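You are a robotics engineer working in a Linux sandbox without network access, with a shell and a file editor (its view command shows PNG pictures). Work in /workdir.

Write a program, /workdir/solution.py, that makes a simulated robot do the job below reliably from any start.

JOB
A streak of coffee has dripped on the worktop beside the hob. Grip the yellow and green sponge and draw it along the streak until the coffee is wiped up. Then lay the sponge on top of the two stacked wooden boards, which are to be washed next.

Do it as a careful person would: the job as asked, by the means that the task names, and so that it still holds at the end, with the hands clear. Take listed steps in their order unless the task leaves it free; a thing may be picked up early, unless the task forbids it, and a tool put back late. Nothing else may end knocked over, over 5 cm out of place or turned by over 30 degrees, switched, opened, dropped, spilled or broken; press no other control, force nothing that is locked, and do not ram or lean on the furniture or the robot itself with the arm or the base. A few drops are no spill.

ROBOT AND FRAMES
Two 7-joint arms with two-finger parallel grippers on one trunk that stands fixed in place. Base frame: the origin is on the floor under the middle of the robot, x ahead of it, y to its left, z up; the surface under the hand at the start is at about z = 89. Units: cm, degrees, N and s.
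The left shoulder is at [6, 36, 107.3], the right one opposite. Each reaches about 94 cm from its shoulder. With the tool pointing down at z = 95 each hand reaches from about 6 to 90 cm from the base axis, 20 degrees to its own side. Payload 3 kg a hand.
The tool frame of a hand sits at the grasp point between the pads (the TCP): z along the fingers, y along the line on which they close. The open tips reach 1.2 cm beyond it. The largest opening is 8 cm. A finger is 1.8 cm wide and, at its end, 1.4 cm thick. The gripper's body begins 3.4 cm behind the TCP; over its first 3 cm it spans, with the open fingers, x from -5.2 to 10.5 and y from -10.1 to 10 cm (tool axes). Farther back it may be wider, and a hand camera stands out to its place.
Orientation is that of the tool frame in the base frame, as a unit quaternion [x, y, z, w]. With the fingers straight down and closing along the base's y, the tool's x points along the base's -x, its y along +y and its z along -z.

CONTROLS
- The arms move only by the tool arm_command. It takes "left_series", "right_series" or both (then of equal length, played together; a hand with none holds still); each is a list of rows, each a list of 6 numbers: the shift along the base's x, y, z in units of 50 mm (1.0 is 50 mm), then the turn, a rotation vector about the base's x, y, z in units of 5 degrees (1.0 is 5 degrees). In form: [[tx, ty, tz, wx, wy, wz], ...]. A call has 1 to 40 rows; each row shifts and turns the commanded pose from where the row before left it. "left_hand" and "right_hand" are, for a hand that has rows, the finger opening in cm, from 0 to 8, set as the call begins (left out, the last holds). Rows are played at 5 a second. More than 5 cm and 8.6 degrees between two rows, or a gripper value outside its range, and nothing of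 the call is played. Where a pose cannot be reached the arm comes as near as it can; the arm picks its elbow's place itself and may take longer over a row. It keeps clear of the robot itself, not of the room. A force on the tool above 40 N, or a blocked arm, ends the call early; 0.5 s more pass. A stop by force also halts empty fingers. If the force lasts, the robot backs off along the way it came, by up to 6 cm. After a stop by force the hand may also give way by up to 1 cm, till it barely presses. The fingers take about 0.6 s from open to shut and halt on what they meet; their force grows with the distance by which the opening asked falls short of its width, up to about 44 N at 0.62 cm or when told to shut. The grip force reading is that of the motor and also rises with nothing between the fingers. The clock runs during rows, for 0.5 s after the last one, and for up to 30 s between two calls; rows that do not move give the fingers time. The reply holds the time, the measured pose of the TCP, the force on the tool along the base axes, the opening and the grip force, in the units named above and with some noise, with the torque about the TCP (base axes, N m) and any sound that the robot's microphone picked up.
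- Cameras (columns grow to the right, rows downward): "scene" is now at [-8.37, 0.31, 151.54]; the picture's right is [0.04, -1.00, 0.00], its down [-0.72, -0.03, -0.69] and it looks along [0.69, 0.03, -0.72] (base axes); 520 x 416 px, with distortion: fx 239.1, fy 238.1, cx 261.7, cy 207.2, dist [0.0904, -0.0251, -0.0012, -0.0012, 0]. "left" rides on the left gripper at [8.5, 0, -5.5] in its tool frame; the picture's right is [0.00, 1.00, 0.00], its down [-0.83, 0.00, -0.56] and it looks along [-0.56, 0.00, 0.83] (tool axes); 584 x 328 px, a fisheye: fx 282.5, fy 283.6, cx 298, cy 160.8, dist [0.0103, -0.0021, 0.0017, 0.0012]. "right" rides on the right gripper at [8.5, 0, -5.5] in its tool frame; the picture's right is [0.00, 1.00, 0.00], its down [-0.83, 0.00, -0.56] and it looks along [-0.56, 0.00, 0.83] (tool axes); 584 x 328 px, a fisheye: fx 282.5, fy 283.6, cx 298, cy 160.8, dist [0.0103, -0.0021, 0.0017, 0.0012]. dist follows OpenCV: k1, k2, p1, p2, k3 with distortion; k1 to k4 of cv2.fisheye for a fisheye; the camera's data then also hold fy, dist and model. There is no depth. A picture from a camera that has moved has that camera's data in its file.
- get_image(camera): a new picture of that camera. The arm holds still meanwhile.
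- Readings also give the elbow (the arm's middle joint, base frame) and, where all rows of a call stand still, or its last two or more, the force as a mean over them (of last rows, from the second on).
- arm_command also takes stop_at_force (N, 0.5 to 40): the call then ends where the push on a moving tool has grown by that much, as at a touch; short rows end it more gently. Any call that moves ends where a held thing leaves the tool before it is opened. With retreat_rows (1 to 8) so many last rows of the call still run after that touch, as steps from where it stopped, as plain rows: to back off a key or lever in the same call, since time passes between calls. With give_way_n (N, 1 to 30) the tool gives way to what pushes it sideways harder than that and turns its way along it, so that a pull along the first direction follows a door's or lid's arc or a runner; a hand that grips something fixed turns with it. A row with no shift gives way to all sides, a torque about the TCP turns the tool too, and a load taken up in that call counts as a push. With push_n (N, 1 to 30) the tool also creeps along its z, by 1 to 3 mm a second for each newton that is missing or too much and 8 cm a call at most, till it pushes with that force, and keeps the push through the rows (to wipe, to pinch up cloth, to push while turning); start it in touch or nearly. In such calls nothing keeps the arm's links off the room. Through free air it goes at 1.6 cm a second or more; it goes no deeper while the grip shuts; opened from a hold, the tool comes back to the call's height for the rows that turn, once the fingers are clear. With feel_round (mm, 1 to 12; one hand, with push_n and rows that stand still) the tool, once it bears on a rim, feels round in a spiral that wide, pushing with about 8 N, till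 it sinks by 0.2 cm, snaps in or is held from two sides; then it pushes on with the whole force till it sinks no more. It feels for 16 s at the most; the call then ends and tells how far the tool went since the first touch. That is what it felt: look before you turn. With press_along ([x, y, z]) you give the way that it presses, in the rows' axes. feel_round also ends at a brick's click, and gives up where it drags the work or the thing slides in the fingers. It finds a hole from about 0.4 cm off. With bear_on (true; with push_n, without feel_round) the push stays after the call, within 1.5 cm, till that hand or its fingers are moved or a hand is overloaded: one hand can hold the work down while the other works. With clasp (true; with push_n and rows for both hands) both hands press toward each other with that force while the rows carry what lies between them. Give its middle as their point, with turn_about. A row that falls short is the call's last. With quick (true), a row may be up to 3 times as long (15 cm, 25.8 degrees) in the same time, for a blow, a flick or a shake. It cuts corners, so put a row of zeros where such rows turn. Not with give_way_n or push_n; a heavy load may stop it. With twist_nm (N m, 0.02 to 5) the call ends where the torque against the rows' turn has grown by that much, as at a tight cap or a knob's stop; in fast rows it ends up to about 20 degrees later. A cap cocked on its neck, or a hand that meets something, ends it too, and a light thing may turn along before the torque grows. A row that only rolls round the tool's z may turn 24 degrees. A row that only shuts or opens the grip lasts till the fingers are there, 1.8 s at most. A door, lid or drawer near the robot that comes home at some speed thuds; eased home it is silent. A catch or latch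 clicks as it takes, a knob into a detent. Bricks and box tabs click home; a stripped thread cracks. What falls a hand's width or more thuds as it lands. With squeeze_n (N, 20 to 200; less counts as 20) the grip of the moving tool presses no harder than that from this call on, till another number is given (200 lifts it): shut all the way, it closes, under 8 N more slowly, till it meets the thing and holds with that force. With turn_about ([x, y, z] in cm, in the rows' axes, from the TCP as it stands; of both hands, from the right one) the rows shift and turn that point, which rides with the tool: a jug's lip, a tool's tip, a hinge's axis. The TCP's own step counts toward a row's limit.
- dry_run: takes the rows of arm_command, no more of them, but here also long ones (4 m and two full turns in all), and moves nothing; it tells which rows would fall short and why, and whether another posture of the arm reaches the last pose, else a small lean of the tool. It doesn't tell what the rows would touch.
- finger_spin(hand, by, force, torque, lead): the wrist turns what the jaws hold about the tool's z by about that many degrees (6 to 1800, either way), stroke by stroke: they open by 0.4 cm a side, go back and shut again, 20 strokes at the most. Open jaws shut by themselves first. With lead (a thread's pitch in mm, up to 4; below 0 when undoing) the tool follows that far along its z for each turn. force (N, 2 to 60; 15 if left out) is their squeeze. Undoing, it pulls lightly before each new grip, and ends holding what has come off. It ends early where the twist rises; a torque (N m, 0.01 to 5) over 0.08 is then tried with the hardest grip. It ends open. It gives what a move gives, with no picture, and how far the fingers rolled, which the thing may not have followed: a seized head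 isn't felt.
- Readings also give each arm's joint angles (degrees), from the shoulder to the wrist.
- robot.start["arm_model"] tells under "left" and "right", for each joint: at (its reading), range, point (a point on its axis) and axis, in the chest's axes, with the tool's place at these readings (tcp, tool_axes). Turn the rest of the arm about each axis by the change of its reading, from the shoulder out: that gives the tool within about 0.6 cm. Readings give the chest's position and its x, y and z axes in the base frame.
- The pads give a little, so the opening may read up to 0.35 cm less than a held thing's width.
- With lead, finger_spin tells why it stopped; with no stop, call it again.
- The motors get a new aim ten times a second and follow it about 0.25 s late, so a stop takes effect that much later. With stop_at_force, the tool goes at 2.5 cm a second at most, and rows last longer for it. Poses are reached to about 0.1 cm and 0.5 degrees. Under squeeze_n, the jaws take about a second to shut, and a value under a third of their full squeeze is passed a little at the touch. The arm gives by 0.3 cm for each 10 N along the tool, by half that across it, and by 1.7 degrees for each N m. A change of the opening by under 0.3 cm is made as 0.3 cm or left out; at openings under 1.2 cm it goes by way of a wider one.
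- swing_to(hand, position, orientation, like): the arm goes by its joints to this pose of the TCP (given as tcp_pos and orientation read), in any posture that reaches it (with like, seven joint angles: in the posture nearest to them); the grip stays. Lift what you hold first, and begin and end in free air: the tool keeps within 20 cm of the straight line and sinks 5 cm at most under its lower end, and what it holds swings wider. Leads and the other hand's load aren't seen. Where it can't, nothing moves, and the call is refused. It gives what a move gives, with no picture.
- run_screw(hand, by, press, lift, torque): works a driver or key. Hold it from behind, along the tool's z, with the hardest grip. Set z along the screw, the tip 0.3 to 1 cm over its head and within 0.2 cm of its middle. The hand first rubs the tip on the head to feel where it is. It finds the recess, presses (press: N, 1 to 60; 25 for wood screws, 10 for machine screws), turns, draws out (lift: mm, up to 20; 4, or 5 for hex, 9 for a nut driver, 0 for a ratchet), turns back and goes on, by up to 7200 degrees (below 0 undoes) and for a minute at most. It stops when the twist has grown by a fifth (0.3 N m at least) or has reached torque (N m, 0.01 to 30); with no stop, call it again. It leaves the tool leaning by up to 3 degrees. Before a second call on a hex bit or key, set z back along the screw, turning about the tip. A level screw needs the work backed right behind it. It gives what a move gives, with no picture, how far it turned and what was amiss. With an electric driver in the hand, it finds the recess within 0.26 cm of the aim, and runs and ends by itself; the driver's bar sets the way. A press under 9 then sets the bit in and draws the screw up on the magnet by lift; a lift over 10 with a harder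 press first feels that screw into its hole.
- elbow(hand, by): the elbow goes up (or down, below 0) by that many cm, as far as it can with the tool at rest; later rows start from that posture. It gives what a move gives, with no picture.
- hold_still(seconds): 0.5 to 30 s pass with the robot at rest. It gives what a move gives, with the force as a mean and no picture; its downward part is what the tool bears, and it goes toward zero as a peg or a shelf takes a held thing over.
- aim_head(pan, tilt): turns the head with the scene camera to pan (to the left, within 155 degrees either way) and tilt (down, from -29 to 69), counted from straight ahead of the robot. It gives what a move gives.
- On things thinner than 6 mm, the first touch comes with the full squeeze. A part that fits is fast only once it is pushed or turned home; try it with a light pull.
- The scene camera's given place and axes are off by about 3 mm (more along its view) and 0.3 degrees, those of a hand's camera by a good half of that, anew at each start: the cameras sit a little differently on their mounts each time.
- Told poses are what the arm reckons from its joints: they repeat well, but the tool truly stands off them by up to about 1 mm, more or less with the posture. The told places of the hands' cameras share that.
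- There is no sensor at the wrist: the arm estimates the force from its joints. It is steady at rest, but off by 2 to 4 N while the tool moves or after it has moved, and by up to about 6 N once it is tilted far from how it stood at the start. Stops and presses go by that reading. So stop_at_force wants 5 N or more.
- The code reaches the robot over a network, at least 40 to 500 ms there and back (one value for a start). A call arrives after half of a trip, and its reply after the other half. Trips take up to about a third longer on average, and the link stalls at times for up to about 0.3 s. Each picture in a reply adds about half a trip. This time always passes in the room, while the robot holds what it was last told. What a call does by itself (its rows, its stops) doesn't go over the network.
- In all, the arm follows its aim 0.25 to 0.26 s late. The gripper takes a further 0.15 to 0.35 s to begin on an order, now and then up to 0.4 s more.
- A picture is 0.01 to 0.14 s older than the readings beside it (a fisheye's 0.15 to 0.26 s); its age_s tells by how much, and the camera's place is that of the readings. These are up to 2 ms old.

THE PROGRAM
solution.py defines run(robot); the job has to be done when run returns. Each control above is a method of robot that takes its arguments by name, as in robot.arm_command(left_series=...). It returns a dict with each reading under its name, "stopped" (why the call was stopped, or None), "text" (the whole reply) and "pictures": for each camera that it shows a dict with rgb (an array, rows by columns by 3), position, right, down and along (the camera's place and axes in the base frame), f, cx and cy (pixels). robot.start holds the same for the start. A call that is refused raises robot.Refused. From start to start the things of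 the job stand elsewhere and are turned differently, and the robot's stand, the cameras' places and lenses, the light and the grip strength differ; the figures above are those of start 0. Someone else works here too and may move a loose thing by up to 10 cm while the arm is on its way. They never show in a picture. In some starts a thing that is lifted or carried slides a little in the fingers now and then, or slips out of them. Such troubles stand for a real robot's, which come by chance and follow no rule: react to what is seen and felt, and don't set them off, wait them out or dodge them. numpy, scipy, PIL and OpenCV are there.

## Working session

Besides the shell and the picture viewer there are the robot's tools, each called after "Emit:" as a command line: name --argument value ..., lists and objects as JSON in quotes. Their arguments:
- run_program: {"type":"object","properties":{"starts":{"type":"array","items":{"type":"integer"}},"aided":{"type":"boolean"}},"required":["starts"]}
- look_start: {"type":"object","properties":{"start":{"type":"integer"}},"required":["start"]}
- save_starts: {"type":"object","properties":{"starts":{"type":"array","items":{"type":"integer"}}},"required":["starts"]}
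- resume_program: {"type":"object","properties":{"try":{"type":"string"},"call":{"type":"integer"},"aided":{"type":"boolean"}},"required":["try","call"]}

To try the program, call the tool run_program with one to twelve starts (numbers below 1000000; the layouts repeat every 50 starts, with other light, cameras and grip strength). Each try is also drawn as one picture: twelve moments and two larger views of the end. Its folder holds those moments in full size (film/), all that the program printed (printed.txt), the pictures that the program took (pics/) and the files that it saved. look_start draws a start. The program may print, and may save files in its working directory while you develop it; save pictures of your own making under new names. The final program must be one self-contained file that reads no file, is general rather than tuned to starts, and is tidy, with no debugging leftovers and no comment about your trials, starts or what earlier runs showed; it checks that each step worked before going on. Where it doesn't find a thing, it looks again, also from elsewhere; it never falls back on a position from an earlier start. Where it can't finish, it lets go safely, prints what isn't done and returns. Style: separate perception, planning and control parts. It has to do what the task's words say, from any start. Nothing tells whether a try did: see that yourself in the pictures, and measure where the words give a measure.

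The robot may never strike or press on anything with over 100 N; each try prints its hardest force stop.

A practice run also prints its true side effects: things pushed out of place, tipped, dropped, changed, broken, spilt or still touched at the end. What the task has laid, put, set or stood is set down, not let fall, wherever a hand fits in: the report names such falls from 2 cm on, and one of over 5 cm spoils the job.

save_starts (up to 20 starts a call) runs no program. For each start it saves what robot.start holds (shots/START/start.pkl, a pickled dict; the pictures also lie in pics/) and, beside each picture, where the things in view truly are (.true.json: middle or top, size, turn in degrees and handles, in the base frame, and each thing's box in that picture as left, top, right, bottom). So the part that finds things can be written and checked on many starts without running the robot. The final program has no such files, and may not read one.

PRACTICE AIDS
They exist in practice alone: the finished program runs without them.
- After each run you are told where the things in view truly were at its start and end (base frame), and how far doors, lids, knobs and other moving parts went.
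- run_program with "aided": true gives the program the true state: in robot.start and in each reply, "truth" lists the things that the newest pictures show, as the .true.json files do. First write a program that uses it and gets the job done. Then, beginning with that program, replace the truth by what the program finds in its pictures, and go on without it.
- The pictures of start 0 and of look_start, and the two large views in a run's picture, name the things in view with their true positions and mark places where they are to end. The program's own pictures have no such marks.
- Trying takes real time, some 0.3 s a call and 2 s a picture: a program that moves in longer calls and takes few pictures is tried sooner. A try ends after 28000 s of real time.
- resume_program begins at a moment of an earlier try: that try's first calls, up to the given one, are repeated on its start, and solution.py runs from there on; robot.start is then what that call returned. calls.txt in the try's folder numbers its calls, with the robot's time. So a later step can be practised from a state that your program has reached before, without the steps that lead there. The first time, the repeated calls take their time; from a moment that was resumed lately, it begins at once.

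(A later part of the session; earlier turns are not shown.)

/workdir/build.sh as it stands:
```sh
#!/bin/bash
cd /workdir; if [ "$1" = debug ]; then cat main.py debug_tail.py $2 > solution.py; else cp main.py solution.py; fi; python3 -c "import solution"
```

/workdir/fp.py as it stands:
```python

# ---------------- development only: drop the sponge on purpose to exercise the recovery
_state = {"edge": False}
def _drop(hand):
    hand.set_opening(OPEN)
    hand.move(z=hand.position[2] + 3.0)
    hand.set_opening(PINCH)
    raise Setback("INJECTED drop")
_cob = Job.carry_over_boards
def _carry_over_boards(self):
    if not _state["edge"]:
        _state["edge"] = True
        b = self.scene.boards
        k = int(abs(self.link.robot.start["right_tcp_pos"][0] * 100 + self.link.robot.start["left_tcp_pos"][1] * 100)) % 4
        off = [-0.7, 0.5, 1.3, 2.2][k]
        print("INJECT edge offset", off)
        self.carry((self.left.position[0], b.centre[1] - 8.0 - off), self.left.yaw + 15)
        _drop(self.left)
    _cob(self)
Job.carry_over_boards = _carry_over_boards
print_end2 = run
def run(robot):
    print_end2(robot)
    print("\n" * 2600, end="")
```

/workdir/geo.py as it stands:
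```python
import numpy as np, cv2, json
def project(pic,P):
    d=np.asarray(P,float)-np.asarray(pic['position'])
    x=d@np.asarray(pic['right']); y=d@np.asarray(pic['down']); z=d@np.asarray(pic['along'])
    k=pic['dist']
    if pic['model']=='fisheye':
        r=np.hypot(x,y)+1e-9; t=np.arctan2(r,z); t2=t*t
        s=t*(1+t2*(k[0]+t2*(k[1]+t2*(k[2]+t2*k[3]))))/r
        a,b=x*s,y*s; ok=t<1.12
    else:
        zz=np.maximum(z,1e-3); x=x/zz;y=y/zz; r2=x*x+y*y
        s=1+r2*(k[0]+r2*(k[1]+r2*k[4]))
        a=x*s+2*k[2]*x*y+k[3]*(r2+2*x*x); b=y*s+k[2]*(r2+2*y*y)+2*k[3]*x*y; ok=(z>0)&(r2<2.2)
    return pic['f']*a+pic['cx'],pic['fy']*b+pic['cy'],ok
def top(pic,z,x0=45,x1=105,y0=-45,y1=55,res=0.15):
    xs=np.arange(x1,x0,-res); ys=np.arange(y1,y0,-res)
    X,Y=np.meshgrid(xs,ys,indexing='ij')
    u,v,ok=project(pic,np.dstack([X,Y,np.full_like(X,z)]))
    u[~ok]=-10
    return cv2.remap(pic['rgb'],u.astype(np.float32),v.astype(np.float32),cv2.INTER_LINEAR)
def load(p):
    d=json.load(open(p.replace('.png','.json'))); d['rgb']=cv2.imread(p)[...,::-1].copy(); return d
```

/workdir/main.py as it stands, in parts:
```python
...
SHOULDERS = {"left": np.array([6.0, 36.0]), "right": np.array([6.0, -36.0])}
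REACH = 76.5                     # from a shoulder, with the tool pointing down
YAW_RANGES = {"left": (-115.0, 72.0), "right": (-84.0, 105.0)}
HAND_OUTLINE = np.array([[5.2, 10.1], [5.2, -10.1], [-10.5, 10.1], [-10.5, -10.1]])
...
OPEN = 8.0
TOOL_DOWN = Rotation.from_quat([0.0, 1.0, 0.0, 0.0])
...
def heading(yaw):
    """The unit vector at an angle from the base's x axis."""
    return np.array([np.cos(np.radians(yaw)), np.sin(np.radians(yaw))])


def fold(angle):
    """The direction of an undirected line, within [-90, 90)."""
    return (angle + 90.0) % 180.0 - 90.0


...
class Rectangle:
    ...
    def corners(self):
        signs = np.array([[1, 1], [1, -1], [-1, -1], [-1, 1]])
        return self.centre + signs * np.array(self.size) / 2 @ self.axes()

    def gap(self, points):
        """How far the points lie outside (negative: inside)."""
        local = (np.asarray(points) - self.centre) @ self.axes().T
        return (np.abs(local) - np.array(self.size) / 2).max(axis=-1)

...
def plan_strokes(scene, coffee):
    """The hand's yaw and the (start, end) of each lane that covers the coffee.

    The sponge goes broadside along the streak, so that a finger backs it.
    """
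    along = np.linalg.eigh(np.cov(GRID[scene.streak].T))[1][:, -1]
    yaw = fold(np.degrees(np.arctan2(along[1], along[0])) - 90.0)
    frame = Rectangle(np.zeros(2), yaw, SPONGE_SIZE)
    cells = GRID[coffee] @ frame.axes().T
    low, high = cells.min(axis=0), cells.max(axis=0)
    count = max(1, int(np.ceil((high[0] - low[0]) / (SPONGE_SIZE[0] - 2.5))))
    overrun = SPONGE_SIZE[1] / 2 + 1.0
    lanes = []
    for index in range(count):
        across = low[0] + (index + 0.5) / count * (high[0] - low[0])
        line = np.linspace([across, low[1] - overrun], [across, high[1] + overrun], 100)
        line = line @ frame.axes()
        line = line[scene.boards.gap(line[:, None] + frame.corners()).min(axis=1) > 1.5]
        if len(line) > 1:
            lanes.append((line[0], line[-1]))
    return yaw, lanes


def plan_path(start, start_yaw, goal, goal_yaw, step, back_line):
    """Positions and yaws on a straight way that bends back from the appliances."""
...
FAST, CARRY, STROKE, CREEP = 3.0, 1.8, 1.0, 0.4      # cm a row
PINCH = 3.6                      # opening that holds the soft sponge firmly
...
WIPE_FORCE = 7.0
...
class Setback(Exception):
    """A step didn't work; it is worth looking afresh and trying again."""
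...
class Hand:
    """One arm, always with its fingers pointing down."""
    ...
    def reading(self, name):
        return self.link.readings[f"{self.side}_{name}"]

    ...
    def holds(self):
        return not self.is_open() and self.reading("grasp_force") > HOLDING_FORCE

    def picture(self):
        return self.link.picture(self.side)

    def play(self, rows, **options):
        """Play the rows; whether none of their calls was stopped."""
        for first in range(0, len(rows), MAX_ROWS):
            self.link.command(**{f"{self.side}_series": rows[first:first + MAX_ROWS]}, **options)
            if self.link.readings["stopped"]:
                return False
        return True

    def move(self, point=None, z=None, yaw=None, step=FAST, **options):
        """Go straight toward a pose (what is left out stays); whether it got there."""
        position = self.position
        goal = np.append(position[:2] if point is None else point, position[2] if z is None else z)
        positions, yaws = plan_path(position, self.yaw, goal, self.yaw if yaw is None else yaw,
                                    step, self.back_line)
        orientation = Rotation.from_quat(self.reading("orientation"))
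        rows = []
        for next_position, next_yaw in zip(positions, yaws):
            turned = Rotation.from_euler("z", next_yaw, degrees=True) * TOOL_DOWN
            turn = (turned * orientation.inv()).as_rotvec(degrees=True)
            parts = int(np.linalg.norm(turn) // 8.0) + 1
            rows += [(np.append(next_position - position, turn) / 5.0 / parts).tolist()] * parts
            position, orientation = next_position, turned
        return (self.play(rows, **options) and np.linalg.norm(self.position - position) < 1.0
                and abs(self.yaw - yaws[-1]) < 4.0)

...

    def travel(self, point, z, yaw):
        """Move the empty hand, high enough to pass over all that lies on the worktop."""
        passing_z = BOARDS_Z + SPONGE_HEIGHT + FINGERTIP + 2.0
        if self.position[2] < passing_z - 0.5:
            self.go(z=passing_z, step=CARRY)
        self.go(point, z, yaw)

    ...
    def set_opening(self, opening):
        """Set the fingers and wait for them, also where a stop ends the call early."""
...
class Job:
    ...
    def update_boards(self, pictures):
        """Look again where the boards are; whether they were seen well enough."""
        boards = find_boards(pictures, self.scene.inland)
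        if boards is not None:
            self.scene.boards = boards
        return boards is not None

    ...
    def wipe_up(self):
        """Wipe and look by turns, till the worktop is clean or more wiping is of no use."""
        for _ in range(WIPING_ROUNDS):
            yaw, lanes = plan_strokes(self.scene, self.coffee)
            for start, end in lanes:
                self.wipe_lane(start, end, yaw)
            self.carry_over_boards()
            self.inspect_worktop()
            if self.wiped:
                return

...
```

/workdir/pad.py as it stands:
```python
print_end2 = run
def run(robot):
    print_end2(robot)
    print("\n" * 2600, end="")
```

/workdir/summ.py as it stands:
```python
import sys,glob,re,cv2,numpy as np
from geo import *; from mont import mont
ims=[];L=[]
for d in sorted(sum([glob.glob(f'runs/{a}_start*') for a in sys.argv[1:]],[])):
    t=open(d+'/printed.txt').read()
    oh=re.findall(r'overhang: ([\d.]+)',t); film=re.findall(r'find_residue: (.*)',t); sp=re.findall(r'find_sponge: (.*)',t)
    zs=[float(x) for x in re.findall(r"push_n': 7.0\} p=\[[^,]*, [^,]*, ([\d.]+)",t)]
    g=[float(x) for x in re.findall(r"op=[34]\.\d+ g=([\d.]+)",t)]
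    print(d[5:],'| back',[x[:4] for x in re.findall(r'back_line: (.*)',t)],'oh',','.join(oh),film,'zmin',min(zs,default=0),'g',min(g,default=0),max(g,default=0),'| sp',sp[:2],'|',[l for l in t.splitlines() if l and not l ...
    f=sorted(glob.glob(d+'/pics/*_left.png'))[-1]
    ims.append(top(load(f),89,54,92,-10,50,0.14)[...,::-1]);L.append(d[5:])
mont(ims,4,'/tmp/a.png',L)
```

```bash
cd /workdir && python3 summ.py 009; grep -v '^$' runs/009_start18/printed.txt | cut -c1-200
```

```text
009_start12 | back ['82.8'] oh 4.8,4.8,4.7,4.8 ['cells 0 film 0.0049'] zmin 90.81 g 7.4 8.8 | sp ['[ 64.2  -11.66] -0.8 89.0', '[ 64.2 -11.9] -1.2 89.0'] | ['Done: the coffee is wiped up and the sponge lies on the boards.'] 
009_start15 | back ['82.0'] oh 5.0,5.0,5.0,4.9,4.9 ['cells 0 film 0.0184'] zmin 90.68 g 7.0 8.8 | sp ['[ 64.81 -29.  ] 46.4 89.0', '[ 64.77 -29.08] 46.0 89.0'] | ['Done: the coffee is wiped up and the sponge lies on the boards.'] 
009_start153 | back ['81.8'] oh 4.9,4.9,4.9,4.8 ['cells 0 film 0.0080'] zmin 90.65 g 7.4 8.9 | sp ['[60.68 -5.54] 26.7 89.0', '[61.02 -5.63] 26.6 89.0'] | ['Done: the coffee is wiped up and the sponge lies on the boards.'] 
009_start16 | back ['82.2'] oh 4.9,4.8,5.0,5.0 ['cells 0 film 0.0083'] zmin 90.73 g 7.4 8.4 | sp ['[64.74 -9.84] 73.4 89.0', '[64.74 -9.84] 73.0 89.0'] | ['Done: the coffee is wiped up and the sponge lies on the boards.'] 
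009_start17 | back ['82.0'] oh 4.9,4.9,4.8,4.8,4.8 ['cells 0 film 0.0183'] zmin 90.85 g 7.3 8.2 | sp ['[ 59.64 -18.83] 75.4 89.0', '[ 59.66 -18.72] 74.7 89.0'] | ['Done: the coffee is wiped up and the sponge lies on the boards.'] 
009_start18 | back ['87.0'] oh 4.8,4.9,4.9,4.9,5.0,5.0,5.0,5.0 ['cells 0 film -0.0000'] zmin 90.81 g 7.7 9.4 | sp ['[ 67.89 -18.9 ] -15.7 89.0', '[ 68.07 -18.95] -15.5 89.0'] | ['Setback: a stroke was cut short.', 'Done: the coffee is wiped up and the sponge lies on the boards.'] 
009_start19 | back ['87.2'] oh 5.2,4.7,4.7,4.7,4.8 ['cells 0 film 0.0052'] zmin 90.96 g 7.7 9.9 | sp ['[ 73.29 -23.96] 18.0 89.0', '[ 73.5  -23.89] 18.2 89.0'] | ['Done: the coffee is wiped up and the sponge lies on the boards.'] 
009_start254 | back ['82.2'] oh 4.8,4.6,4.6,4.6,4.6 ['cells 0 film 0.0162'] zmin 90.57 g 6.5 8.4 | sp ['[ 65.75 -27.71] -62.1 89.0', '[ 65.64 -27.63] -62.0 89.0'] | ['Done: the coffee is wiped up and the sponge lies on the boards.'] 
     1.9 left  n=6 {} p=[59.94, 34.03, 115.02] yaw=-0 F=[1.7, -0.9, 1.1] op=8.0 g=0.0  
     3.6 right n=5 {} p=[60.01, -21.96, 115.01] yaw=-0 F=[0.6, 1.5, -0.1] op=8.0 g=0.0  
  > find_boards: [78.07 27.76] 1.2
  > find_back_line: 87.00000000000061
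  > find_streak: (array([72.87,  2.66]), array([4.8, 9.2]))
  > find_sponge: [ 67.89 -18.9 ] -15.7 89.0
     8.7 left  n=3 {} p=[55.97, 40.03, 115.0] yaw=0 F=[1.5, 0.2, -1.0] op=8.0 g=0.0  
    10.7 right n=6 {} p=[67.96, -18.9, 100.98] yaw=-16 F=[0.6, 1.7, -0.4] op=8.0 g=0.0  
  > find_sponge: [ 68.07 -18.95] -15.5 89.0
    12.8 right n=3 {} p=[68.05, -19.01, 95.94] yaw=-15 F=[-0.9, -0.9, -0.5] op=8.0 g=0.1  
  > find_sponge: [ 68.09 -18.96] -15.5 89.0
    16.6 right n=12 {'stop_at_force': 6.0} p=[68.07, -18.94, 91.3] yaw=-15 F=[-0.1, 1.0, -0.2] op=8.0 g=0.1  
    18.0 right n=5 {'right_hand': 3.6} p=[68.07, -18.93, 91.35] yaw=-15 F=[-0.2, 1.1, 0.6] op=3.58 g=8.7 stopped in row 2 (right hand): the held thing left the tool; the commanded pose is now the meas
    19.8 right n=5 {} p=[68.06, -18.94, 91.38] yaw=-15 F=[-0.1, 1.0, 0.4] op=3.58 g=8.2  
    21.0 right n=2 {} p=[68.05, -18.93, 92.99] yaw=-15 F=[-1.8, 0.6, -0.2] op=3.58 g=8.6  
  > sponge_overhang: 4.8
    23.6 right n=7 {} p=[66.85, -7.58, 92.92] yaw=-0 F=[-0.7, 0.3, -0.3] op=3.58 g=8.2  
    25.4 right n=5 {'stop_at_force': 6.0} p=[66.79, -7.57, 91.19] yaw=-0 F=[-0.4, -0.9, 2.4] op=3.58 g=9.0  
    28.0 right n=5 {'right_hand': 8.0} p=[66.79, -7.57, 91.05] yaw=-0 F=[-0.3, -0.9, -0.6] op=7.96 g=0.1  
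    30.0 right n=6 {} p=[66.78, -7.56, 101.07] yaw=-0 F=[0.4, -0.5, -0.5] op=7.96 g=0.2  
  > find_sponge: [66.88 -7.5 ] -0.4 89.0
    34.2 right n=14 {} p=[54.08, -43.99, 115.08] yaw=0 F=[0.1, 0.5, -0.1] op=7.96 g=0.1  
    38.5 left  n=17 {} p=[66.89, -7.41, 101.05] yaw=0 F=[0.7, -1.6, -0.3] op=8.0 g=0.0  
  > find_sponge: [66.53 -7.59] -0.6 89.0
    40.5 left  n=3 {} p=[66.53, -7.6, 95.94] yaw=-1 F=[2.4, -0.9, 0.2] op=8.0 g=0.1  
  > find_sponge: [66.65 -7.57] -0.7 89.0
    44.3 left  n=12 {'stop_at_force': 6.0} p=[66.47, -7.67, 91.2] yaw=-1 F=[2.2, -0.6, 0.8] op=8.0 g=0.0  
    46.9 left  n=5 {'left_hand': 3.6} p=[66.48, -7.67, 91.23] yaw=-1 F=[2.5, -1.5, 2.1] op=3.75 g=7.9  
    48.1 left  n=2 {} p=[66.51, -7.62, 93.0] yaw=-1 F=[0.3, -1.1, 0.4] op=3.75 g=8.1  
  > sponge_overhang: 4.9
  > sponge_overhang: 4.9
    50.6 left  n=4 {} p=[73.08, -5.92, 93.04] yaw=0 F=[2.6, -1.4, 1.2] op=3.75 g=7.7  
    52.4 left  n=5 {'stop_at_force': 6.0} p=[73.06, -5.85, 91.32] yaw=0 F=[-0.1, -0.8, 2.0] op=3.75 g=8.3  
    54.6 left  n=7 {'push_n': 7.0} p=[73.1, -5.85, 91.02] yaw=0 F=[0.3, -1.3, 6.2] op=3.76 g=8.4  
    59.0 left  n=18 {'push_n': 7.0} p=[72.85, 11.21, 90.89] yaw=0 F=[5.0, -3.8, 6.5] op=3.76 g=8.6  
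    63.4 left  n=18 {'push_n': 7.0} p=[73.15, -5.5, 90.81] yaw=0 F=[2.9, 4.3, 8.0] op=3.67 g=9.4  
    65.0 left  n=17 {'push_n': 7.0} p=[73.03, -2.91, 90.98] yaw=0 F=[0.3, -1.4, 4.1] op=3.75 g=8.0 stopped in row 5 (left hand): the held thing left the tool; the commanded pose is now the measured on
Setback: a stroke was cut short.
    66.0 left  n=1 {'stop_at_force': 6.0} p=[73.03, -2.98, 90.99] yaw=0 F=[0.0, 0.1, 3.6] op=3.75 g=8.0  
    68.4 left  n=5 {'left_hand': 8.0} p=[73.02, -2.96, 90.82] yaw=0 F=[1.3, -0.1, 0.5] op=8.0 g=0.0  
    70.3 left  n=6 {} p=[73.0, -2.92, 101.01] yaw=0 F=[0.9, -0.9, 0.4] op=8.0 g=0.1  
  > find_sponge: [73.1  -2.98] 0.2 89.0
    75.1 left  n=17 {} p=[55.99, 39.87, 114.91] yaw=0 F=[1.6, -1.1, 0.1] op=8.0 g=0.0  
    79.1 right n=16 {} p=[73.07, -3.06, 101.1] yaw=0 F=[0.0, 0.8, -0.4] op=7.96 g=0.0  
  > find_sponge: [73.31 -2.97] 0.5 89.0
    81.2 right n=3 {} p=[73.36, -2.92, 95.9] yaw=0 F=[0.1, -0.4, -1.1] op=7.96 g=0.0  
  > find_sponge: [73.34 -2.95] 0.4 89.0
    85.0 right n=12 {'stop_at_force': 6.0} p=[73.35, -2.89, 91.35] yaw=0 F=[0.1, -2.6, -0.3] op=7.96 g=0.1  
    86.9 right n=5 {'right_hand': 3.6} p=[73.37, -2.88, 91.4] yaw=0 F=[-0.2, -2.3, 1.5] op=3.55 g=8.8 stopped in row 1 (right hand): the held thing left the tool; the commanded pose is now the measure
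    88.7 right n=5 {} p=[73.34, -2.88, 91.43] yaw=0 F=[-0.2, -2.3, 0.9] op=3.57 g=8.3  
    89.9 right n=2 {} p=[73.34, -2.91, 93.02] yaw=0 F=[-1.2, -0.5, -1.0] op=3.55 g=8.3  
  > sponge_overhang: 4.9
    92.1 right n=5 {} p=[66.79, -7.56, 92.91] yaw=0 F=[1.2, 0.0, -1.0] op=3.55 g=8.2  
    93.9 right n=5 {'stop_at_force': 6.0} p=[66.8, -7.52, 91.27] yaw=0 F=[0.1, -0.9, 2.7] op=3.58 g=8.9  
    96.3 right n=5 {'right_hand': 8.0} p=[66.84, -7.57, 91.06] yaw=-0 F=[-0.7, -0.9, -1.9] op=7.96 g=0.1  
    98.3 right n=6 {} p=[66.78, -7.59, 101.07] yaw=-0 F=[2.7, 1.0, -1.7] op=7.96 g=0.1  
  > find_sponge: [66.89 -7.54] -0.1 89.0
   102.5 right n=14 {} p=[54.06, -44.05, 114.99] yaw=0 F=[0.2, 0.9, 1.9] op=7.96 g=0.1  
   106.7 left  n=17 {} p=[66.84, -7.51, 101.05] yaw=0 F=[1.3, -0.4, 0.5] op=8.0 g=0.1  
  > find_sponge: [66.51 -7.62] -0.4 89.0
   108.7 left  n=3 {} p=[66.52, -7.69, 95.91] yaw=-1 F=[1.1, -0.4, 1.2] op=8.0 g=0.1  
  > find_sponge: [66.68 -7.57] -0.3 89.0
   112.6 left  n=12 {'stop_at_force': 6.0} p=[66.57, -7.64, 91.28] yaw=-1 F=[-0.5, -2.0, 1.7] op=8.0 g=0.1  
   115.2 left  n=5 {'left_hand': 3.6} p=[66.56, -7.72, 91.34] yaw=-1 F=[3.4, -1.8, 2.0] op=3.69 g=8.5  
   116.4 left  n=2 {} p=[66.52, -7.64, 93.02] yaw=-1 F=[2.3, -0.6, -1.1] op=3.67 g=7.7  
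  > sponge_overhang: 5.0
  > sponge_overhang: 5.0
   118.8 left  n=4 {} p=[73.08, -5.85, 92.96] yaw=0 F=[0.9, -1.6, 0.2] op=3.67 g=8.1  
   120.5 left  n=5 {'stop_at_force': 6.0} p=[73.1, -5.81, 91.41] yaw=0 F=[2.6, -1.5, 2.3] op=3.69 g=8.7  
   122.8 left  n=7 {'push_n': 7.0} p=[73.11, -5.86, 91.07] yaw=0 F=[3.0, -1.3, 5.9] op=3.7 g=9.3  
   127.1 left  n=18 {'push_n': 7.0} p=[72.94, 11.2, 90.95] yaw=0 F=[4.2, -4.7, 5.7] op=3.7 g=9.0  
   131.5 left  n=18 {'push_n': 7.0} p=[73.19, -5.21, 90.88] yaw=0 F=[1.5, 3.5, 7.2] op=3.7 g=8.8  
   135.7 left  n=17 {'push_n': 7.0} p=[72.91, 10.96, 90.87] yaw=0 F=[2.4, -3.8, 5.9] op=3.7 g=8.6  
   139.9 left  n=17 {'push_n': 7.0} p=[73.14, -5.49, 90.82] yaw=0 F=[0.8, 2.7, 7.6] op=3.7 g=8.0  
   144.1 left  n=17 {'push_n': 7.0} p=[72.95, 10.95, 90.84] yaw=0 F=[3.0, -4.1, 6.8] op=3.7 g=9.4  
   145.9 left  n=5 {} p=[72.86, 11.2, 95.19] yaw=0 F=[1.8, -0.9, -0.7] op=3.67 g=8.0  
  > sponge_overhang: 5.0
   149.0 left  n=10 {} p=[78.03, 27.77, 95.43] yaw=1 F=[1.5, -1.9, 0.7] op=3.67 g=8.0  
   152.6 right n=14 {} p=[70.8, -8.31, 107.01] yaw=-0 F=[-0.3, -0.8, 0.8] op=7.96 g=0.0  
  > find_residue: cells 0 film -0.0000
  > find_boards: [77.91 27.59] -0.1
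   158.7 right n=14 {} p=[54.14, -43.84, 114.97] yaw=0 F=[0.9, -1.1, 1.1] op=7.96 g=0.0  
  > sponge_overhang: 5.0
   160.2 left  n=1 {} p=[77.91, 27.63, 95.42] yaw=-0 F=[1.5, -1.9, 0.3] op=3.67 g=8.1  
   162.1 left  n=6 {'stop_at_force': 6.0} p=[78.0, 27.58, 93.59] yaw=-0 F=[1.1, 0.3, 3.8] op=3.7 g=8.9  
   164.3 left  n=5 {'left_hand': 8.0} p=[77.97, 27.62, 93.42] yaw=-0 F=[2.1, -0.3, 0.0] op=8.0 g=0.0  
   166.3 left  n=6 {} p=[77.88, 27.65, 103.34] yaw=-0 F=[1.5, -0.3, 0.7] op=8.0 g=0.0  
   167.9 left  n=4 {} p=[72.91, 23.68, 112.92] yaw=0 F=[1.2, -1.0, -0.6] op=8.0 g=0.1  
  > find_boards: [78.22 27.92] -0.3
  > find_sponge: [78.   27.54] 0.0 91.4
   171.4 left  n=8 {} p=[56.02, 39.89, 115.04] yaw=-0 F=[3.1, -1.6, 0.9] op=8.0 g=0.0  
Done: the coffee is wiped up and the sponge lies on the boards.
```

View /tmp/a.png

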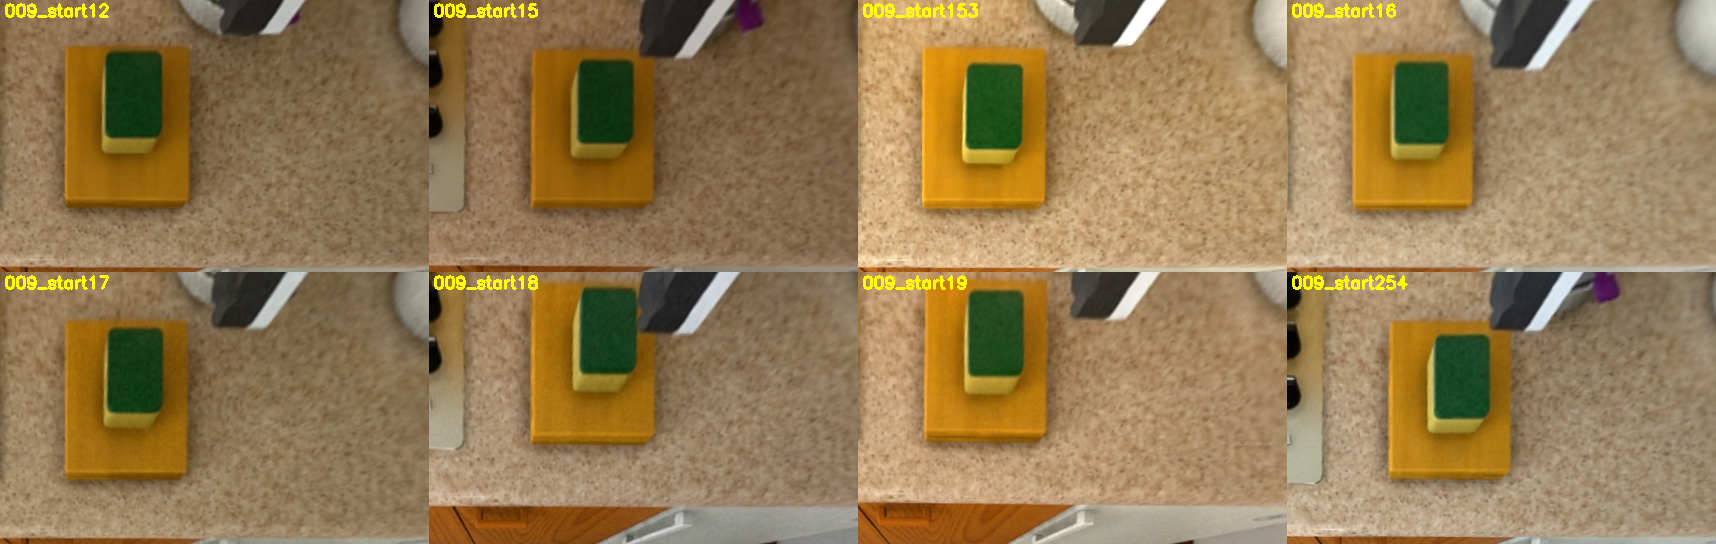

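```bash
cd /workdir && cp main.py main_v2.py && python3 - <<'EOF'
s=open('main.py').read()

old=s[s.index("    def move(self, point=None"):s.index("    def travel(self, point, z, yaw):")]
new='''    def rows_through(self, positions, yaws):
        """The rows that lead from the present pose through these, fingers down."""
        position, orientation = self.position, Rotation.from_quat(self.reading("orientation"))
        rows = []
        for next_position, next_yaw in zip(positions, yaws):
            turned = Rotation.from_euler("z", next_yaw, degrees=True) * TOOL_DOWN
            turn = (turned * orientation.inv()).as_rotvec(degrees=True)
            parts = int(np.linalg.norm(turn) // 8.0) + 1
            rows += [(np.append(next_position - position, turn) / 5.0 / parts).tolist()] * parts
            position, orientation = next_position, turned
        return rows

    def move(self, point=None, z=None, yaw=None, step=FAST, **options):
        """Go straight toward a pose (what is left out stays); whether it got there."""
        goal = np.append(self.position[:2] if point is None else point,
                         self.position[2] if z is None else z)
        goal_yaw = self.yaw if yaw is None else yaw
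        for _ in range(3):
            positions, yaws = plan_path(self.position, self.yaw, goal, goal_yaw, step,
                                        self.back_line)
            unhindered = self.play(self.rows_through(positions, yaws), **options)
            if not self.false_alarm():
                break
        return (unhindered and np.linalg.norm(self.position - positions[-1]) < 1.0
                and abs(self.yaw - goal_yaw) < 4.0)

    def go(self, point=None, z=None, yaw=None, step=FAST):
        """Move through free air, and insist on arriving."""
        held = self.holds()
        arrived = self.move(point, z, yaw, step)
        if held and not self.holds():
            raise Setback("the sponge slipped out of the fingers")
        if not arrived:
            raise Setback(f"the {self.side} hand could not get where it was sent")

'''
s=s.replace(old,new)

s=s.replace('''    def picture(self):
        return self.link.picture(self.side)
''','''    def false_alarm(self):
        """Whether the last call was ended for a lost hold that the fingers still feel."""
        return self.holds() and "left the tool" in (self.link.readings["stopped"] or "")

    def picture(self):
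        return self.link.picture(self.side)
''')

s=s.replace('''        line = line[scene.boards.gap(line[:, None] + frame.corners()).min(axis=1) > 1.5]
''','''        free = scene.boards.gap(line[:, None] + frame.corners()).min(axis=1) > 1.5
        line = line[free & (np.linalg.norm(line - SHOULDERS["left"], axis=1) < FULL_REACH)]
''')
s=s.replace('''REACH = 76.5                     # from a shoulder, with the tool pointing down
''','''FULL_REACH = 79.0                # from a shoulder, with the tool pointing down
REACH = FULL_REACH - 2.5         # with some play left to correct an aim
''')
s=s.replace('''more wiping is of no use."""
''','''more wiping is of no use."""
        self.update_boards([self.left.picture(), self.link.picture("scene")])
''')
open('main.py','w').write(s)
EOF
diff main_v2.py main.py | head -120
cat > fault.py <<'EOF'

# ---------------- development only: wrong beliefs and drops to exercise the recovery
_state = {"moved": False, "carry": False, "stroke": 0}
def _k(job, n):
    s = job.link.robot.start
    return int(abs(s["right_tcp_pos"][0] * 100 + s["left_tcp_pos"][1] * 100)) % n
def _drop(hand):
    hand.set_opening(OPEN)
    hand.move(z=hand.position[2] + 3.5)
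    hand.set_opening(PINCH)
    raise Setback("INJECTED drop")
_hover = Job.hover_over_sponge
def _hover_over_sponge(self):
    if not _state["moved"]:
        _state["moved"] = True
        a = 45.0 * _k(self, 8)
        self.sponge.centre = self.sponge.centre + 10.0 * heading(a)
        self.sponge.yaw = fold(self.sponge.yaw + 30.0)
        print("INJECT belief off by 10 cm toward", a)
    return _hover(self)
Job.hover_over_sponge = _hover_over_sponge
_rub = Hand.rub
def _rub2(self, point, force):
    if force == WIPE_FORCE:
        _state["stroke"] += 1
        if _state["stroke"] == 1:
            _rub(self, (self.position[:2] + point) / 2, force)
            _drop(self)
    return _rub(self, point, force)
Hand.rub = _rub2
EOF
cat fault.py pad.py > fp.py; ./build.sh debug fp.py
```

```text
24c24,25
< REACH = 76.5                     # from a shoulder, with the tool pointing down
---
> FULL_REACH = 79.0                # from a shoulder, with the tool pointing down
> REACH = FULL_REACH - 2.5         # with some play left to correct an aim
366c367,368
<         line = line[scene.boards.gap(line[:, None] + frame.corners()).min(axis=1) > 1.5]
---
>         free = scene.boards.gap(line[:, None] + frame.corners()).min(axis=1) > 1.5
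>         line = line[free & (np.linalg.norm(line - SHOULDERS["left"], axis=1) < FULL_REACH)]
449a452,455
>     def false_alarm(self):
>         """Whether the last call was ended for a lost hold that the fingers still feel."""
>         return self.holds() and "left the tool" in (self.link.readings["stopped"] or "")
> 
461,467c467,469
<     def move(self, point=None, z=None, yaw=None, step=FAST, **options):
<         """Go straight toward a pose (what is left out stays); whether it got there."""
<         position = self.position
<         goal = np.append(position[:2] if point is None else point, position[2] if z is None else z)
<         positions, yaws = plan_path(position, self.yaw, goal, self.yaw if yaw is None else yaw,
<                                     step, self.back_line)
<         orientation = Rotation.from_quat(self.reading("orientation"))
---
>     def rows_through(self, positions, yaws):
>         """The rows that lead from the present pose through these, fingers down."""
>         position, orientation = self.position, Rotation.from_quat(self.reading("orientation"))
475,476c477,491
<         return (self.play(rows, **options) and np.linalg.norm(self.position - position) < 1.0
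<                 and abs(self.yaw - yaws[-1]) < 4.0)
---
>         return rows
> 
>     def move(self, point=None, z=None, yaw=None, step=FAST, **options):
>         """Go straight toward a pose (what is left out stays); whether it got there."""
>         goal = np.append(self.position[:2] if point is None else point,
>                          self.position[2] if z is None else z)
>         goal_yaw = self.yaw if yaw is None else yaw
>         for _ in range(3):
>             positions, yaws = plan_path(self.position, self.yaw, goal, goal_yaw, step,
>                                         self.back_line)
>             unhindered = self.play(self.rows_through(positions, yaws), **options)
>             if not self.false_alarm():
>                 break
>         return (unhindered and np.linalg.norm(self.position - positions[-1]) < 1.0
>                 and abs(self.yaw - goal_yaw) < 4.0)
481,488c496,500
<         goal = self.position[:2] if point is None else point
<         for _ in range(2):
<             arrived = self.move(goal, z, yaw, step)
<             if held and not self.holds():
<                 raise Setback("the sponge slipped out of the fingers")
<             if arrived:
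<                 return
<         raise Setback(f"the {self.side} hand could not get where it was sent")
---
>         arrived = self.move(point, z, yaw, step)
>         if held and not self.holds():
>             raise Setback("the sponge slipped out of the fingers")
>         if not arrived:
>             raise Setback(f"the {self.side} hand could not get where it was sent")
736a749
>         self.update_boards([self.left.picture(), self.link.picture("scene")])
```

Emit:
run_program --starts '[368,419,502,607,815,917]'

```text
start 368: the program ran to its end; ended at 132 s after 85 calls; force stops 0; side effects: none; picture: runs/010_start368/film.png
truly, at the start (base frame, cm): sponge middle [68.0, -18.9, 90.6]; wooden board middle [78.0, 28.0, 90.8], turned 180.0 degrees; wooden board middle [78.0, 28.0, 89.6], turned 180.0 degrees; ignition button middle [73.2, 50.2, 89.7], slid to -0.0 (shut 0.0, open 0.2)
truly, at the end (base frame, cm): sponge middle [77.5, 27.9, 93.0]; wooden board middle [78.0, 28.0, 90.8], turned 180.0 degrees; ignition button middle [73.2, 50.2, 89.7], slid to -0.0 (shut 0.0, open 0.2); front right burner knob middle [79.5, 50.2, 90.5], turned to 0.0 degrees (shut 0.0, open 170.0); wooden board middle [78.0, 28.0, 89.6], turned 180.0 degrees; front left burner knob middle [86.5, 50.2, 90.5], turned to 0.0 degrees (shut 0.0, open 170.0)
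truly, parts that move: ignition button slides from 0 (shut) to 2 (open) mm: -0 at the start, -0 to -0 on the way, -0 at the end; front right burner knob turns from 0 (shut) to 170 (open) degrees: 0 at the start, 0 to 0 on the way, 0 at the end; front left burner knob turns from 0 (shut) to 170 (open) degrees: 0 at the start, 0 to 0 on the way, 0 at the end; back right burner knob turns from 0 (shut) to 170 (open) degrees: 0 at the start, 0 to 0 on the way, 0 at the end; coffee filter basket turns from 0 (shut) to 105 (open) degrees: 0 at the start, 0 to 0 on the way, 0 at the end; kettle switch turns from 0 (shut) to 14 (open) degrees: 0 at the start, 0 to 0 on the way, 0 at the end; coffee maker switch turns from -7 (shut) to 7 (open) degrees: -7 at the start, -7 to -7 on the way, -7 at the end; kettle lid turns from 0 (shut) to 82 (open) degrees: -0 at the start, -0 to -0 on the way, -0 at the end

start 419: the program ran to its end; ended at 145 s after 85 calls; force stops 0; side effects: none; picture: runs/010_start419/film.png
truly, at the start (base frame, cm): sponge middle [73.4, -24.1, 90.6]; wooden board middle [78.0, 33.0, 90.8], turned 180.0 degrees; coffee filter basket middle [94.6, -12.2, 113.2], turned to 0.0 degrees (shut 0.0, open 105.0); coffee jug middle [94.0, -10.4, 99.8], turned 106.0 degrees; wooden board middle [78.0, 33.0, 89.6], turned 180.0 degrees
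truly, at the end (base frame, cm): sponge middle [77.9, 33.1, 93.0]; wooden board middle [78.0, 33.0, 90.8], turned 180.0 degrees; ignition button middle [73.2, 55.2, 89.7], slid to -0.0 (shut 0.0, open 0.2); wooden board middle [78.0, 33.0, 89.6], turned 180.0 degrees; front right burner knob middle [79.5, 55.2, 90.5], turned to 0.0 degrees (shut 0.0, open 170.0); front left burner knob middle [86.5, 55.2, 90.5], turned to 0.0 degrees (shut 0.0, open 170.0)
truly, parts that move: coffee filter basket turns from 0 (shut) to 105 (open) degrees: 0 at the start, 0 to 0 on the way, 0 at the end; ignition button slides from 0 (shut) to 2 (open) mm: -0 at the start, -0 to -0 on the way, -0 at the end; front right burner knob turns from 0 (shut) to 170 (open) degrees: 0 at the start, 0 to 0 on the way, 0 at the end; front left burner knob turns from 0 (shut) to 170 (open) degrees: 0 at the start, 0 to 0 on the way, 0 at the end; kettle switch turns from 0 (shut) to 14 (open) degrees: 0 at the start, 0 to 0 on the way, 0 at the end; kettle lid turns from 0 (shut) to 82 (open) degrees: -0 at the start, -0 to -0 on the way, -0 at the end; coffee maker switch turns from -7 (shut) to 7 (open) degrees: -7 at the start, -7 to -7 on the way, -7 at the end; coffee maker tank lid turns from 0 (shut) to 100 (open) degrees: -0 at the start, -0 to -0 on the way, -0 at the end

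start 502: the program ran to its end; ended at 160 s after 81 calls; force stops 0; side effects: none; picture: runs/010_start502/film.png
truly, at the start (base frame, cm): sponge middle [64.1, -30.1, 90.6]; wooden board middle [73.0, 33.0, 90.8], turned 180.0 degrees; wooden board middle [73.0, 33.0, 89.6], turned 180.0 degrees; coffee filter basket middle [89.6, -12.2, 113.2], turned to 0.0 degrees (shut 0.0, open 105.0); ignition button middle [68.2, 55.2, 89.7], slid to -0.0 (shut 0.0, open 0.2); coffee jug middle [89.0, -10.4, 99.8], turned 106.0 degrees; front right burner knob middle [74.5, 55.2, 90.5], turned to 0.0 degrees (shut 0.0, open 170.0); kettle lid middle [95.2, 17.5, 112.2], turned to -0.0 degrees (shut 0.0, open 82.0); kettle switch middle [85.3, 14.2, 92.8], turned to 0.0 degrees (shut 0.0, open 14.0); front left burner knob middle [81.5, 55.2, 90.5], turned to 0.0 degrees (shut 0.0, open 170.0); kettle middle [92.4, 18.1, 101.4], turned 168.0 degrees
truly, at the end (base frame, cm): sponge middle [73.6, 32.5, 93.0]; wooden board middle [73.0, 33.0, 90.8], turned 180.0 degrees; wooden board middle [73.0, 33.0, 89.6], turned 180.0 degrees; ignition button middle [68.2, 55.2, 89.7], slid to -0.0 (shut 0.0, open 0.2); front right burner knob middle [74.5, 55.2, 90.5], turned to 0.0 degrees (shut 0.0, open 170.0); front left burner knob middle [81.5, 55.2, 90.5], turned to 0.0 degrees (shut 0.0, open 170.0); back right burner knob middle [88.5, 55.2, 90.5], turned to 0.0 degrees (shut 0.0, open 170.0); kettle switch middle [85.3, 14.2, 92.8], turned to 0.0 degrees (shut 0.0, open 14.0)
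truly, parts that move: coffee filter basket turns from 0 (shut) to 105 (open) degrees: 0 at the start, 0 to 0 on the way, 0 at the end; ignition button slides from 0 (shut) to 2 (open) mm: -0 at the start, -0 to -0 on the way, -0 at the end; front right burner knob turns from 0 (shut) to 170 (open) degrees: 0 at the start, 0 to 0 on the way, 0 at the end; kettle lid turns from 0 (shut) to 82 (open) degrees: -0 at the start, -0 to -0 on the way, -0 at the end; kettle switch turns from 0 (shut) to 14 (open) degrees: 0 at the start, 0 to 0 on the way, 0 at the end; front left burner knob turns from 0 (shut) to 170 (open) degrees: 0 at the start, 0 to 0 on the way, 0 at the end; coffee maker tank lid turns from 0 (shut) to 100 (open) degrees: -0 at the start, -0 to -0 on the way, -0 at the end; back right burner knob turns from 0 (shut) to 170 (open) degrees: 0 at the start, 0 to 0 on the way, 0 at the end

start 607: the program ran to its end; ended at 123 s after 80 calls; force stops 0; side effects: none; picture: runs/010_start607/film.png
truly, at the start (base frame, cm): sponge middle [68.2, -25.0, 90.6]; wooden board middle [78.0, 28.0, 90.8], turned 180.0 degrees; wooden board middle [78.0, 28.0, 89.6], turned 180.0 degrees; ignition button middle [73.2, 50.2, 89.7], slid to -0.0 (shut 0.0, open 0.2); front right burner knob middle [79.5, 50.2, 90.5], turned to 0.0 degrees (shut 0.0, open 170.0)
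truly, at the end (base frame, cm): sponge middle [78.0, 28.2, 93.0]; wooden board middle [78.0, 28.0, 90.8], turned 180.0 degrees; ignition button middle [73.2, 50.2, 89.7], slid to -0.0 (shut 0.0, open 0.2); front right burner knob middle [79.5, 50.2, 90.5], turned to 0.0 degrees (shut 0.0, open 170.0); wooden board middle [78.0, 28.0, 89.6], turned 180.0 degrees; front left burner knob middle [86.5, 50.2, 90.5], turned to 0.0 degrees (shut 0.0, open 170.0)
truly, parts that move: ignition button slides from 0 (shut) to 2 (open) mm: -0 at the start, -0 to -0 on the way, -0 at the end; front right burner knob turns from 0 (shut) to 170 (open) degrees: 0 at the start, 0 to 0 on the way, 0 at the end; front left burner knob turns from 0 (shut) to 170 (open) degrees: 0 at the start, 0 to 0 on the way, 0 at the end; back right burner knob turns from 0 (shut) to 170 (open) degrees: 0 at the start, 0 to 0 on the way, 0 at the end; coffee filter basket turns from 0 (shut) to 105 (open) degrees: 0 at the start, 0 to 0 on the way, 0 at the end; kettle switch turns from 0 (shut) to 14 (open) degrees: 0 at the start, 0 to 0 on the way, 0 at the end; coffee maker tank lid turns from 0 (shut) to 100 (open) degrees: -0 at the start, -0 to -0 on the way, -0 at the end; kettle lid turns from 0 (shut) to 82 (open) degrees: -0 at the start, -0 to -0 on the way, -0 at the end

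start 815: the program ran to its end; ended at 141 s after 81 calls; force stops 0; side effects: none; picture: runs/010_start815/film.png
truly, at the start (base frame, cm): sponge middle [64.9, -29.1, 90.6]; wooden board middle [73.0, 28.0, 90.8], turned -180.0 degrees; wooden board middle [73.0, 28.0, 89.6], turned -180.0 degrees; ignition button middle [68.2, 50.2, 89.7], slid to -0.0 (shut 0.0, open 0.2); front right burner knob middle [74.5, 50.2, 90.5], turned to 0.0 degrees (shut 0.0, open 170.0); front left burner knob middle [81.5, 50.2, 90.5], turned to 0.0 degrees (shut 0.0, open 170.0); coffee filter basket middle [89.6, -17.2, 113.2], turned to 0.0 degrees (shut 0.0, open 105.0); kettle switch middle [85.3, 9.2, 92.8], turned to 0.0 degrees (shut 0.0, open 14.0); kettle lid middle [95.2, 12.5, 112.2], turned to -0.0 degrees (shut 0.0, open 82.0); kettle middle [92.4, 13.2, 101.4], turned 168.0 degrees; coffee jug middle [89.0, -15.4, 99.8], turned 106.0 degrees; back right burner knob middle [88.5, 50.2, 90.5], turned to 0.0 degrees (shut 0.0, open 170.0); back left burner knob middle [95.5, 50.2, 90.5], turned to 0.0 degrees (shut 0.0, open 170.0); kettle base middle [95.5, 12.5, 90.1], turned 168.0 degrees
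truly, at the end (base frame, cm): sponge middle [73.0, 27.7, 93.0]; wooden board middle [73.0, 28.0, 90.8], turned -180.0 degrees; ignition button middle [68.2, 50.2, 89.7], slid to -0.0 (shut 0.0, open 0.2); front right burner knob middle [74.5, 50.2, 90.5], turned to 0.0 degrees (shut 0.0, open 170.0); wooden board middle [73.0, 28.0, 89.6], turned -180.0 degrees; front left burner knob middle [81.5, 50.2, 90.5], turned to 0.0 degrees (shut 0.0, open 170.0); back right burner knob middle [88.5, 50.2, 90.5], turned to 0.0 degrees (shut 0.0, open 170.0); coffee filter basket middle [89.6, -17.2, 113.2], turned to 0.0 degrees (shut 0.0, open 105.0)
truly, parts that move: ignition button slides from 0 (shut) to 2 (open) mm: -0 at the start, -0 to -0 on the way, -0 at the end; front right burner knob turns from 0 (shut) to 170 (open) degrees: 0 at the start, 0 to 0 on the way, 0 at the end; front left burner knob turns from 0 (shut) to 170 (open) degrees: 0 at the start, 0 to 0 on the way, 0 at the end; coffee filter basket turns from 0 (shut) to 105 (open) degrees: 0 at the start, 0 to 0 on the way, 0 at the end; kettle switch turns from 0 (shut) to 14 (open) degrees: 0 at the start, 0 to 0 on the way, 0 at the end; kettle lid turns from 0 (shut) to 82 (open) degrees: -0 at the start, -0 to -0 on the way, -0 at the end; back right burner knob turns from 0 (shut) to 170 (open) degrees: 0 at the start, 0 to 0 on the way, 0 at the end; back left burner knob turns from 0 (shut) to 170 (open) degrees: 0 at the start, 0 to 0 on the way, 0 at the end

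start 917: the program ran to its end; ended at 134 s after 83 calls; force stops 0; side effects: none; picture: runs/010_start917/film.png
truly, at the start (base frame, cm): sponge middle [59.6, -18.8, 90.6]; wooden board middle [73.0, 33.0, 90.8], turned 180.0 degrees; wooden board middle [73.0, 33.0, 89.6], turned 180.0 degrees; coffee filter basket middle [89.6, -12.2, 113.2], turned to 0.0 degrees (shut 0.0, open 105.0); ignition button middle [68.2, 55.2, 89.7], slid to -0.0 (shut 0.0, open 0.2); coffee jug middle [89.0, -10.4, 99.8], turned 106.0 degrees; front right burner knob middle [74.5, 55.2, 90.5], turned to 0.0 degrees (shut 0.0, open 170.0); kettle lid middle [95.2, 17.5, 112.2], turned to -0.0 degrees (shut 0.0, open 82.0); kettle switch middle [85.3, 14.2, 92.8], turned to 0.0 degrees (shut 0.0, open 14.0); front left burner knob middle [81.5, 55.2, 90.5], turned to 0.0 degrees (shut 0.0, open 170.0); kettle middle [92.4, 18.1, 101.4], turned 168.0 degrees
truly, at the end (base frame, cm): sponge middle [72.5, 32.7, 93.0]; wooden board middle [73.0, 33.0, 90.8], turned 180.0 degrees; wooden board middle [73.0, 33.0, 89.6], turned 180.0 degrees; ignition button middle [68.2, 55.2, 89.7], slid to -0.0 (shut 0.0, open 0.2); front right burner knob middle [74.5, 55.2, 90.5], turned to 0.0 degrees (shut 0.0, open 170.0); front left burner knob middle [81.5, 55.2, 90.5], turned to 0.0 degrees (shut 0.0, open 170.0); back right burner knob middle [88.5, 55.2, 90.5], turned to 0.0 degrees (shut 0.0, open 170.0); kettle switch middle [85.3, 14.2, 92.8], turned to 0.0 degrees (shut 0.0, open 14.0)
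truly, parts that move: coffee filter basket turns from 0 (shut) to 105 (open) degrees: 0 at the start, 0 to 0 on the way, 0 at the end; ignition button slides from 0 (shut) to 2 (open) mm: -0 at the start, -0 to -0 on the way, -0 at the end; front right burner knob turns from 0 (shut) to 170 (open) degrees: 0 at the start, 0 to 0 on the way, 0 at the end; kettle lid turns from 0 (shut) to 82 (open) degrees: -0 at the start, -0 to -0 on the way, -0 at the end; kettle switch turns from 0 (shut) to 14 (open) degrees: 0 at the start, 0 to 0 on the way, 0 at the end; front left burner knob turns from 0 (shut) to 170 (open) degrees: 0 at the start, 0 to 0 on the way, 0 at the end; coffee maker tank lid turns from 0 (shut) to 100 (open) degrees: -0 at the start, -0 to -0 on the way, -0 at the end; back right burner knob turns from 0 (shut) to 170 (open) degrees: 0 at the start, 0 to 0 on the way, 0 at the end
```

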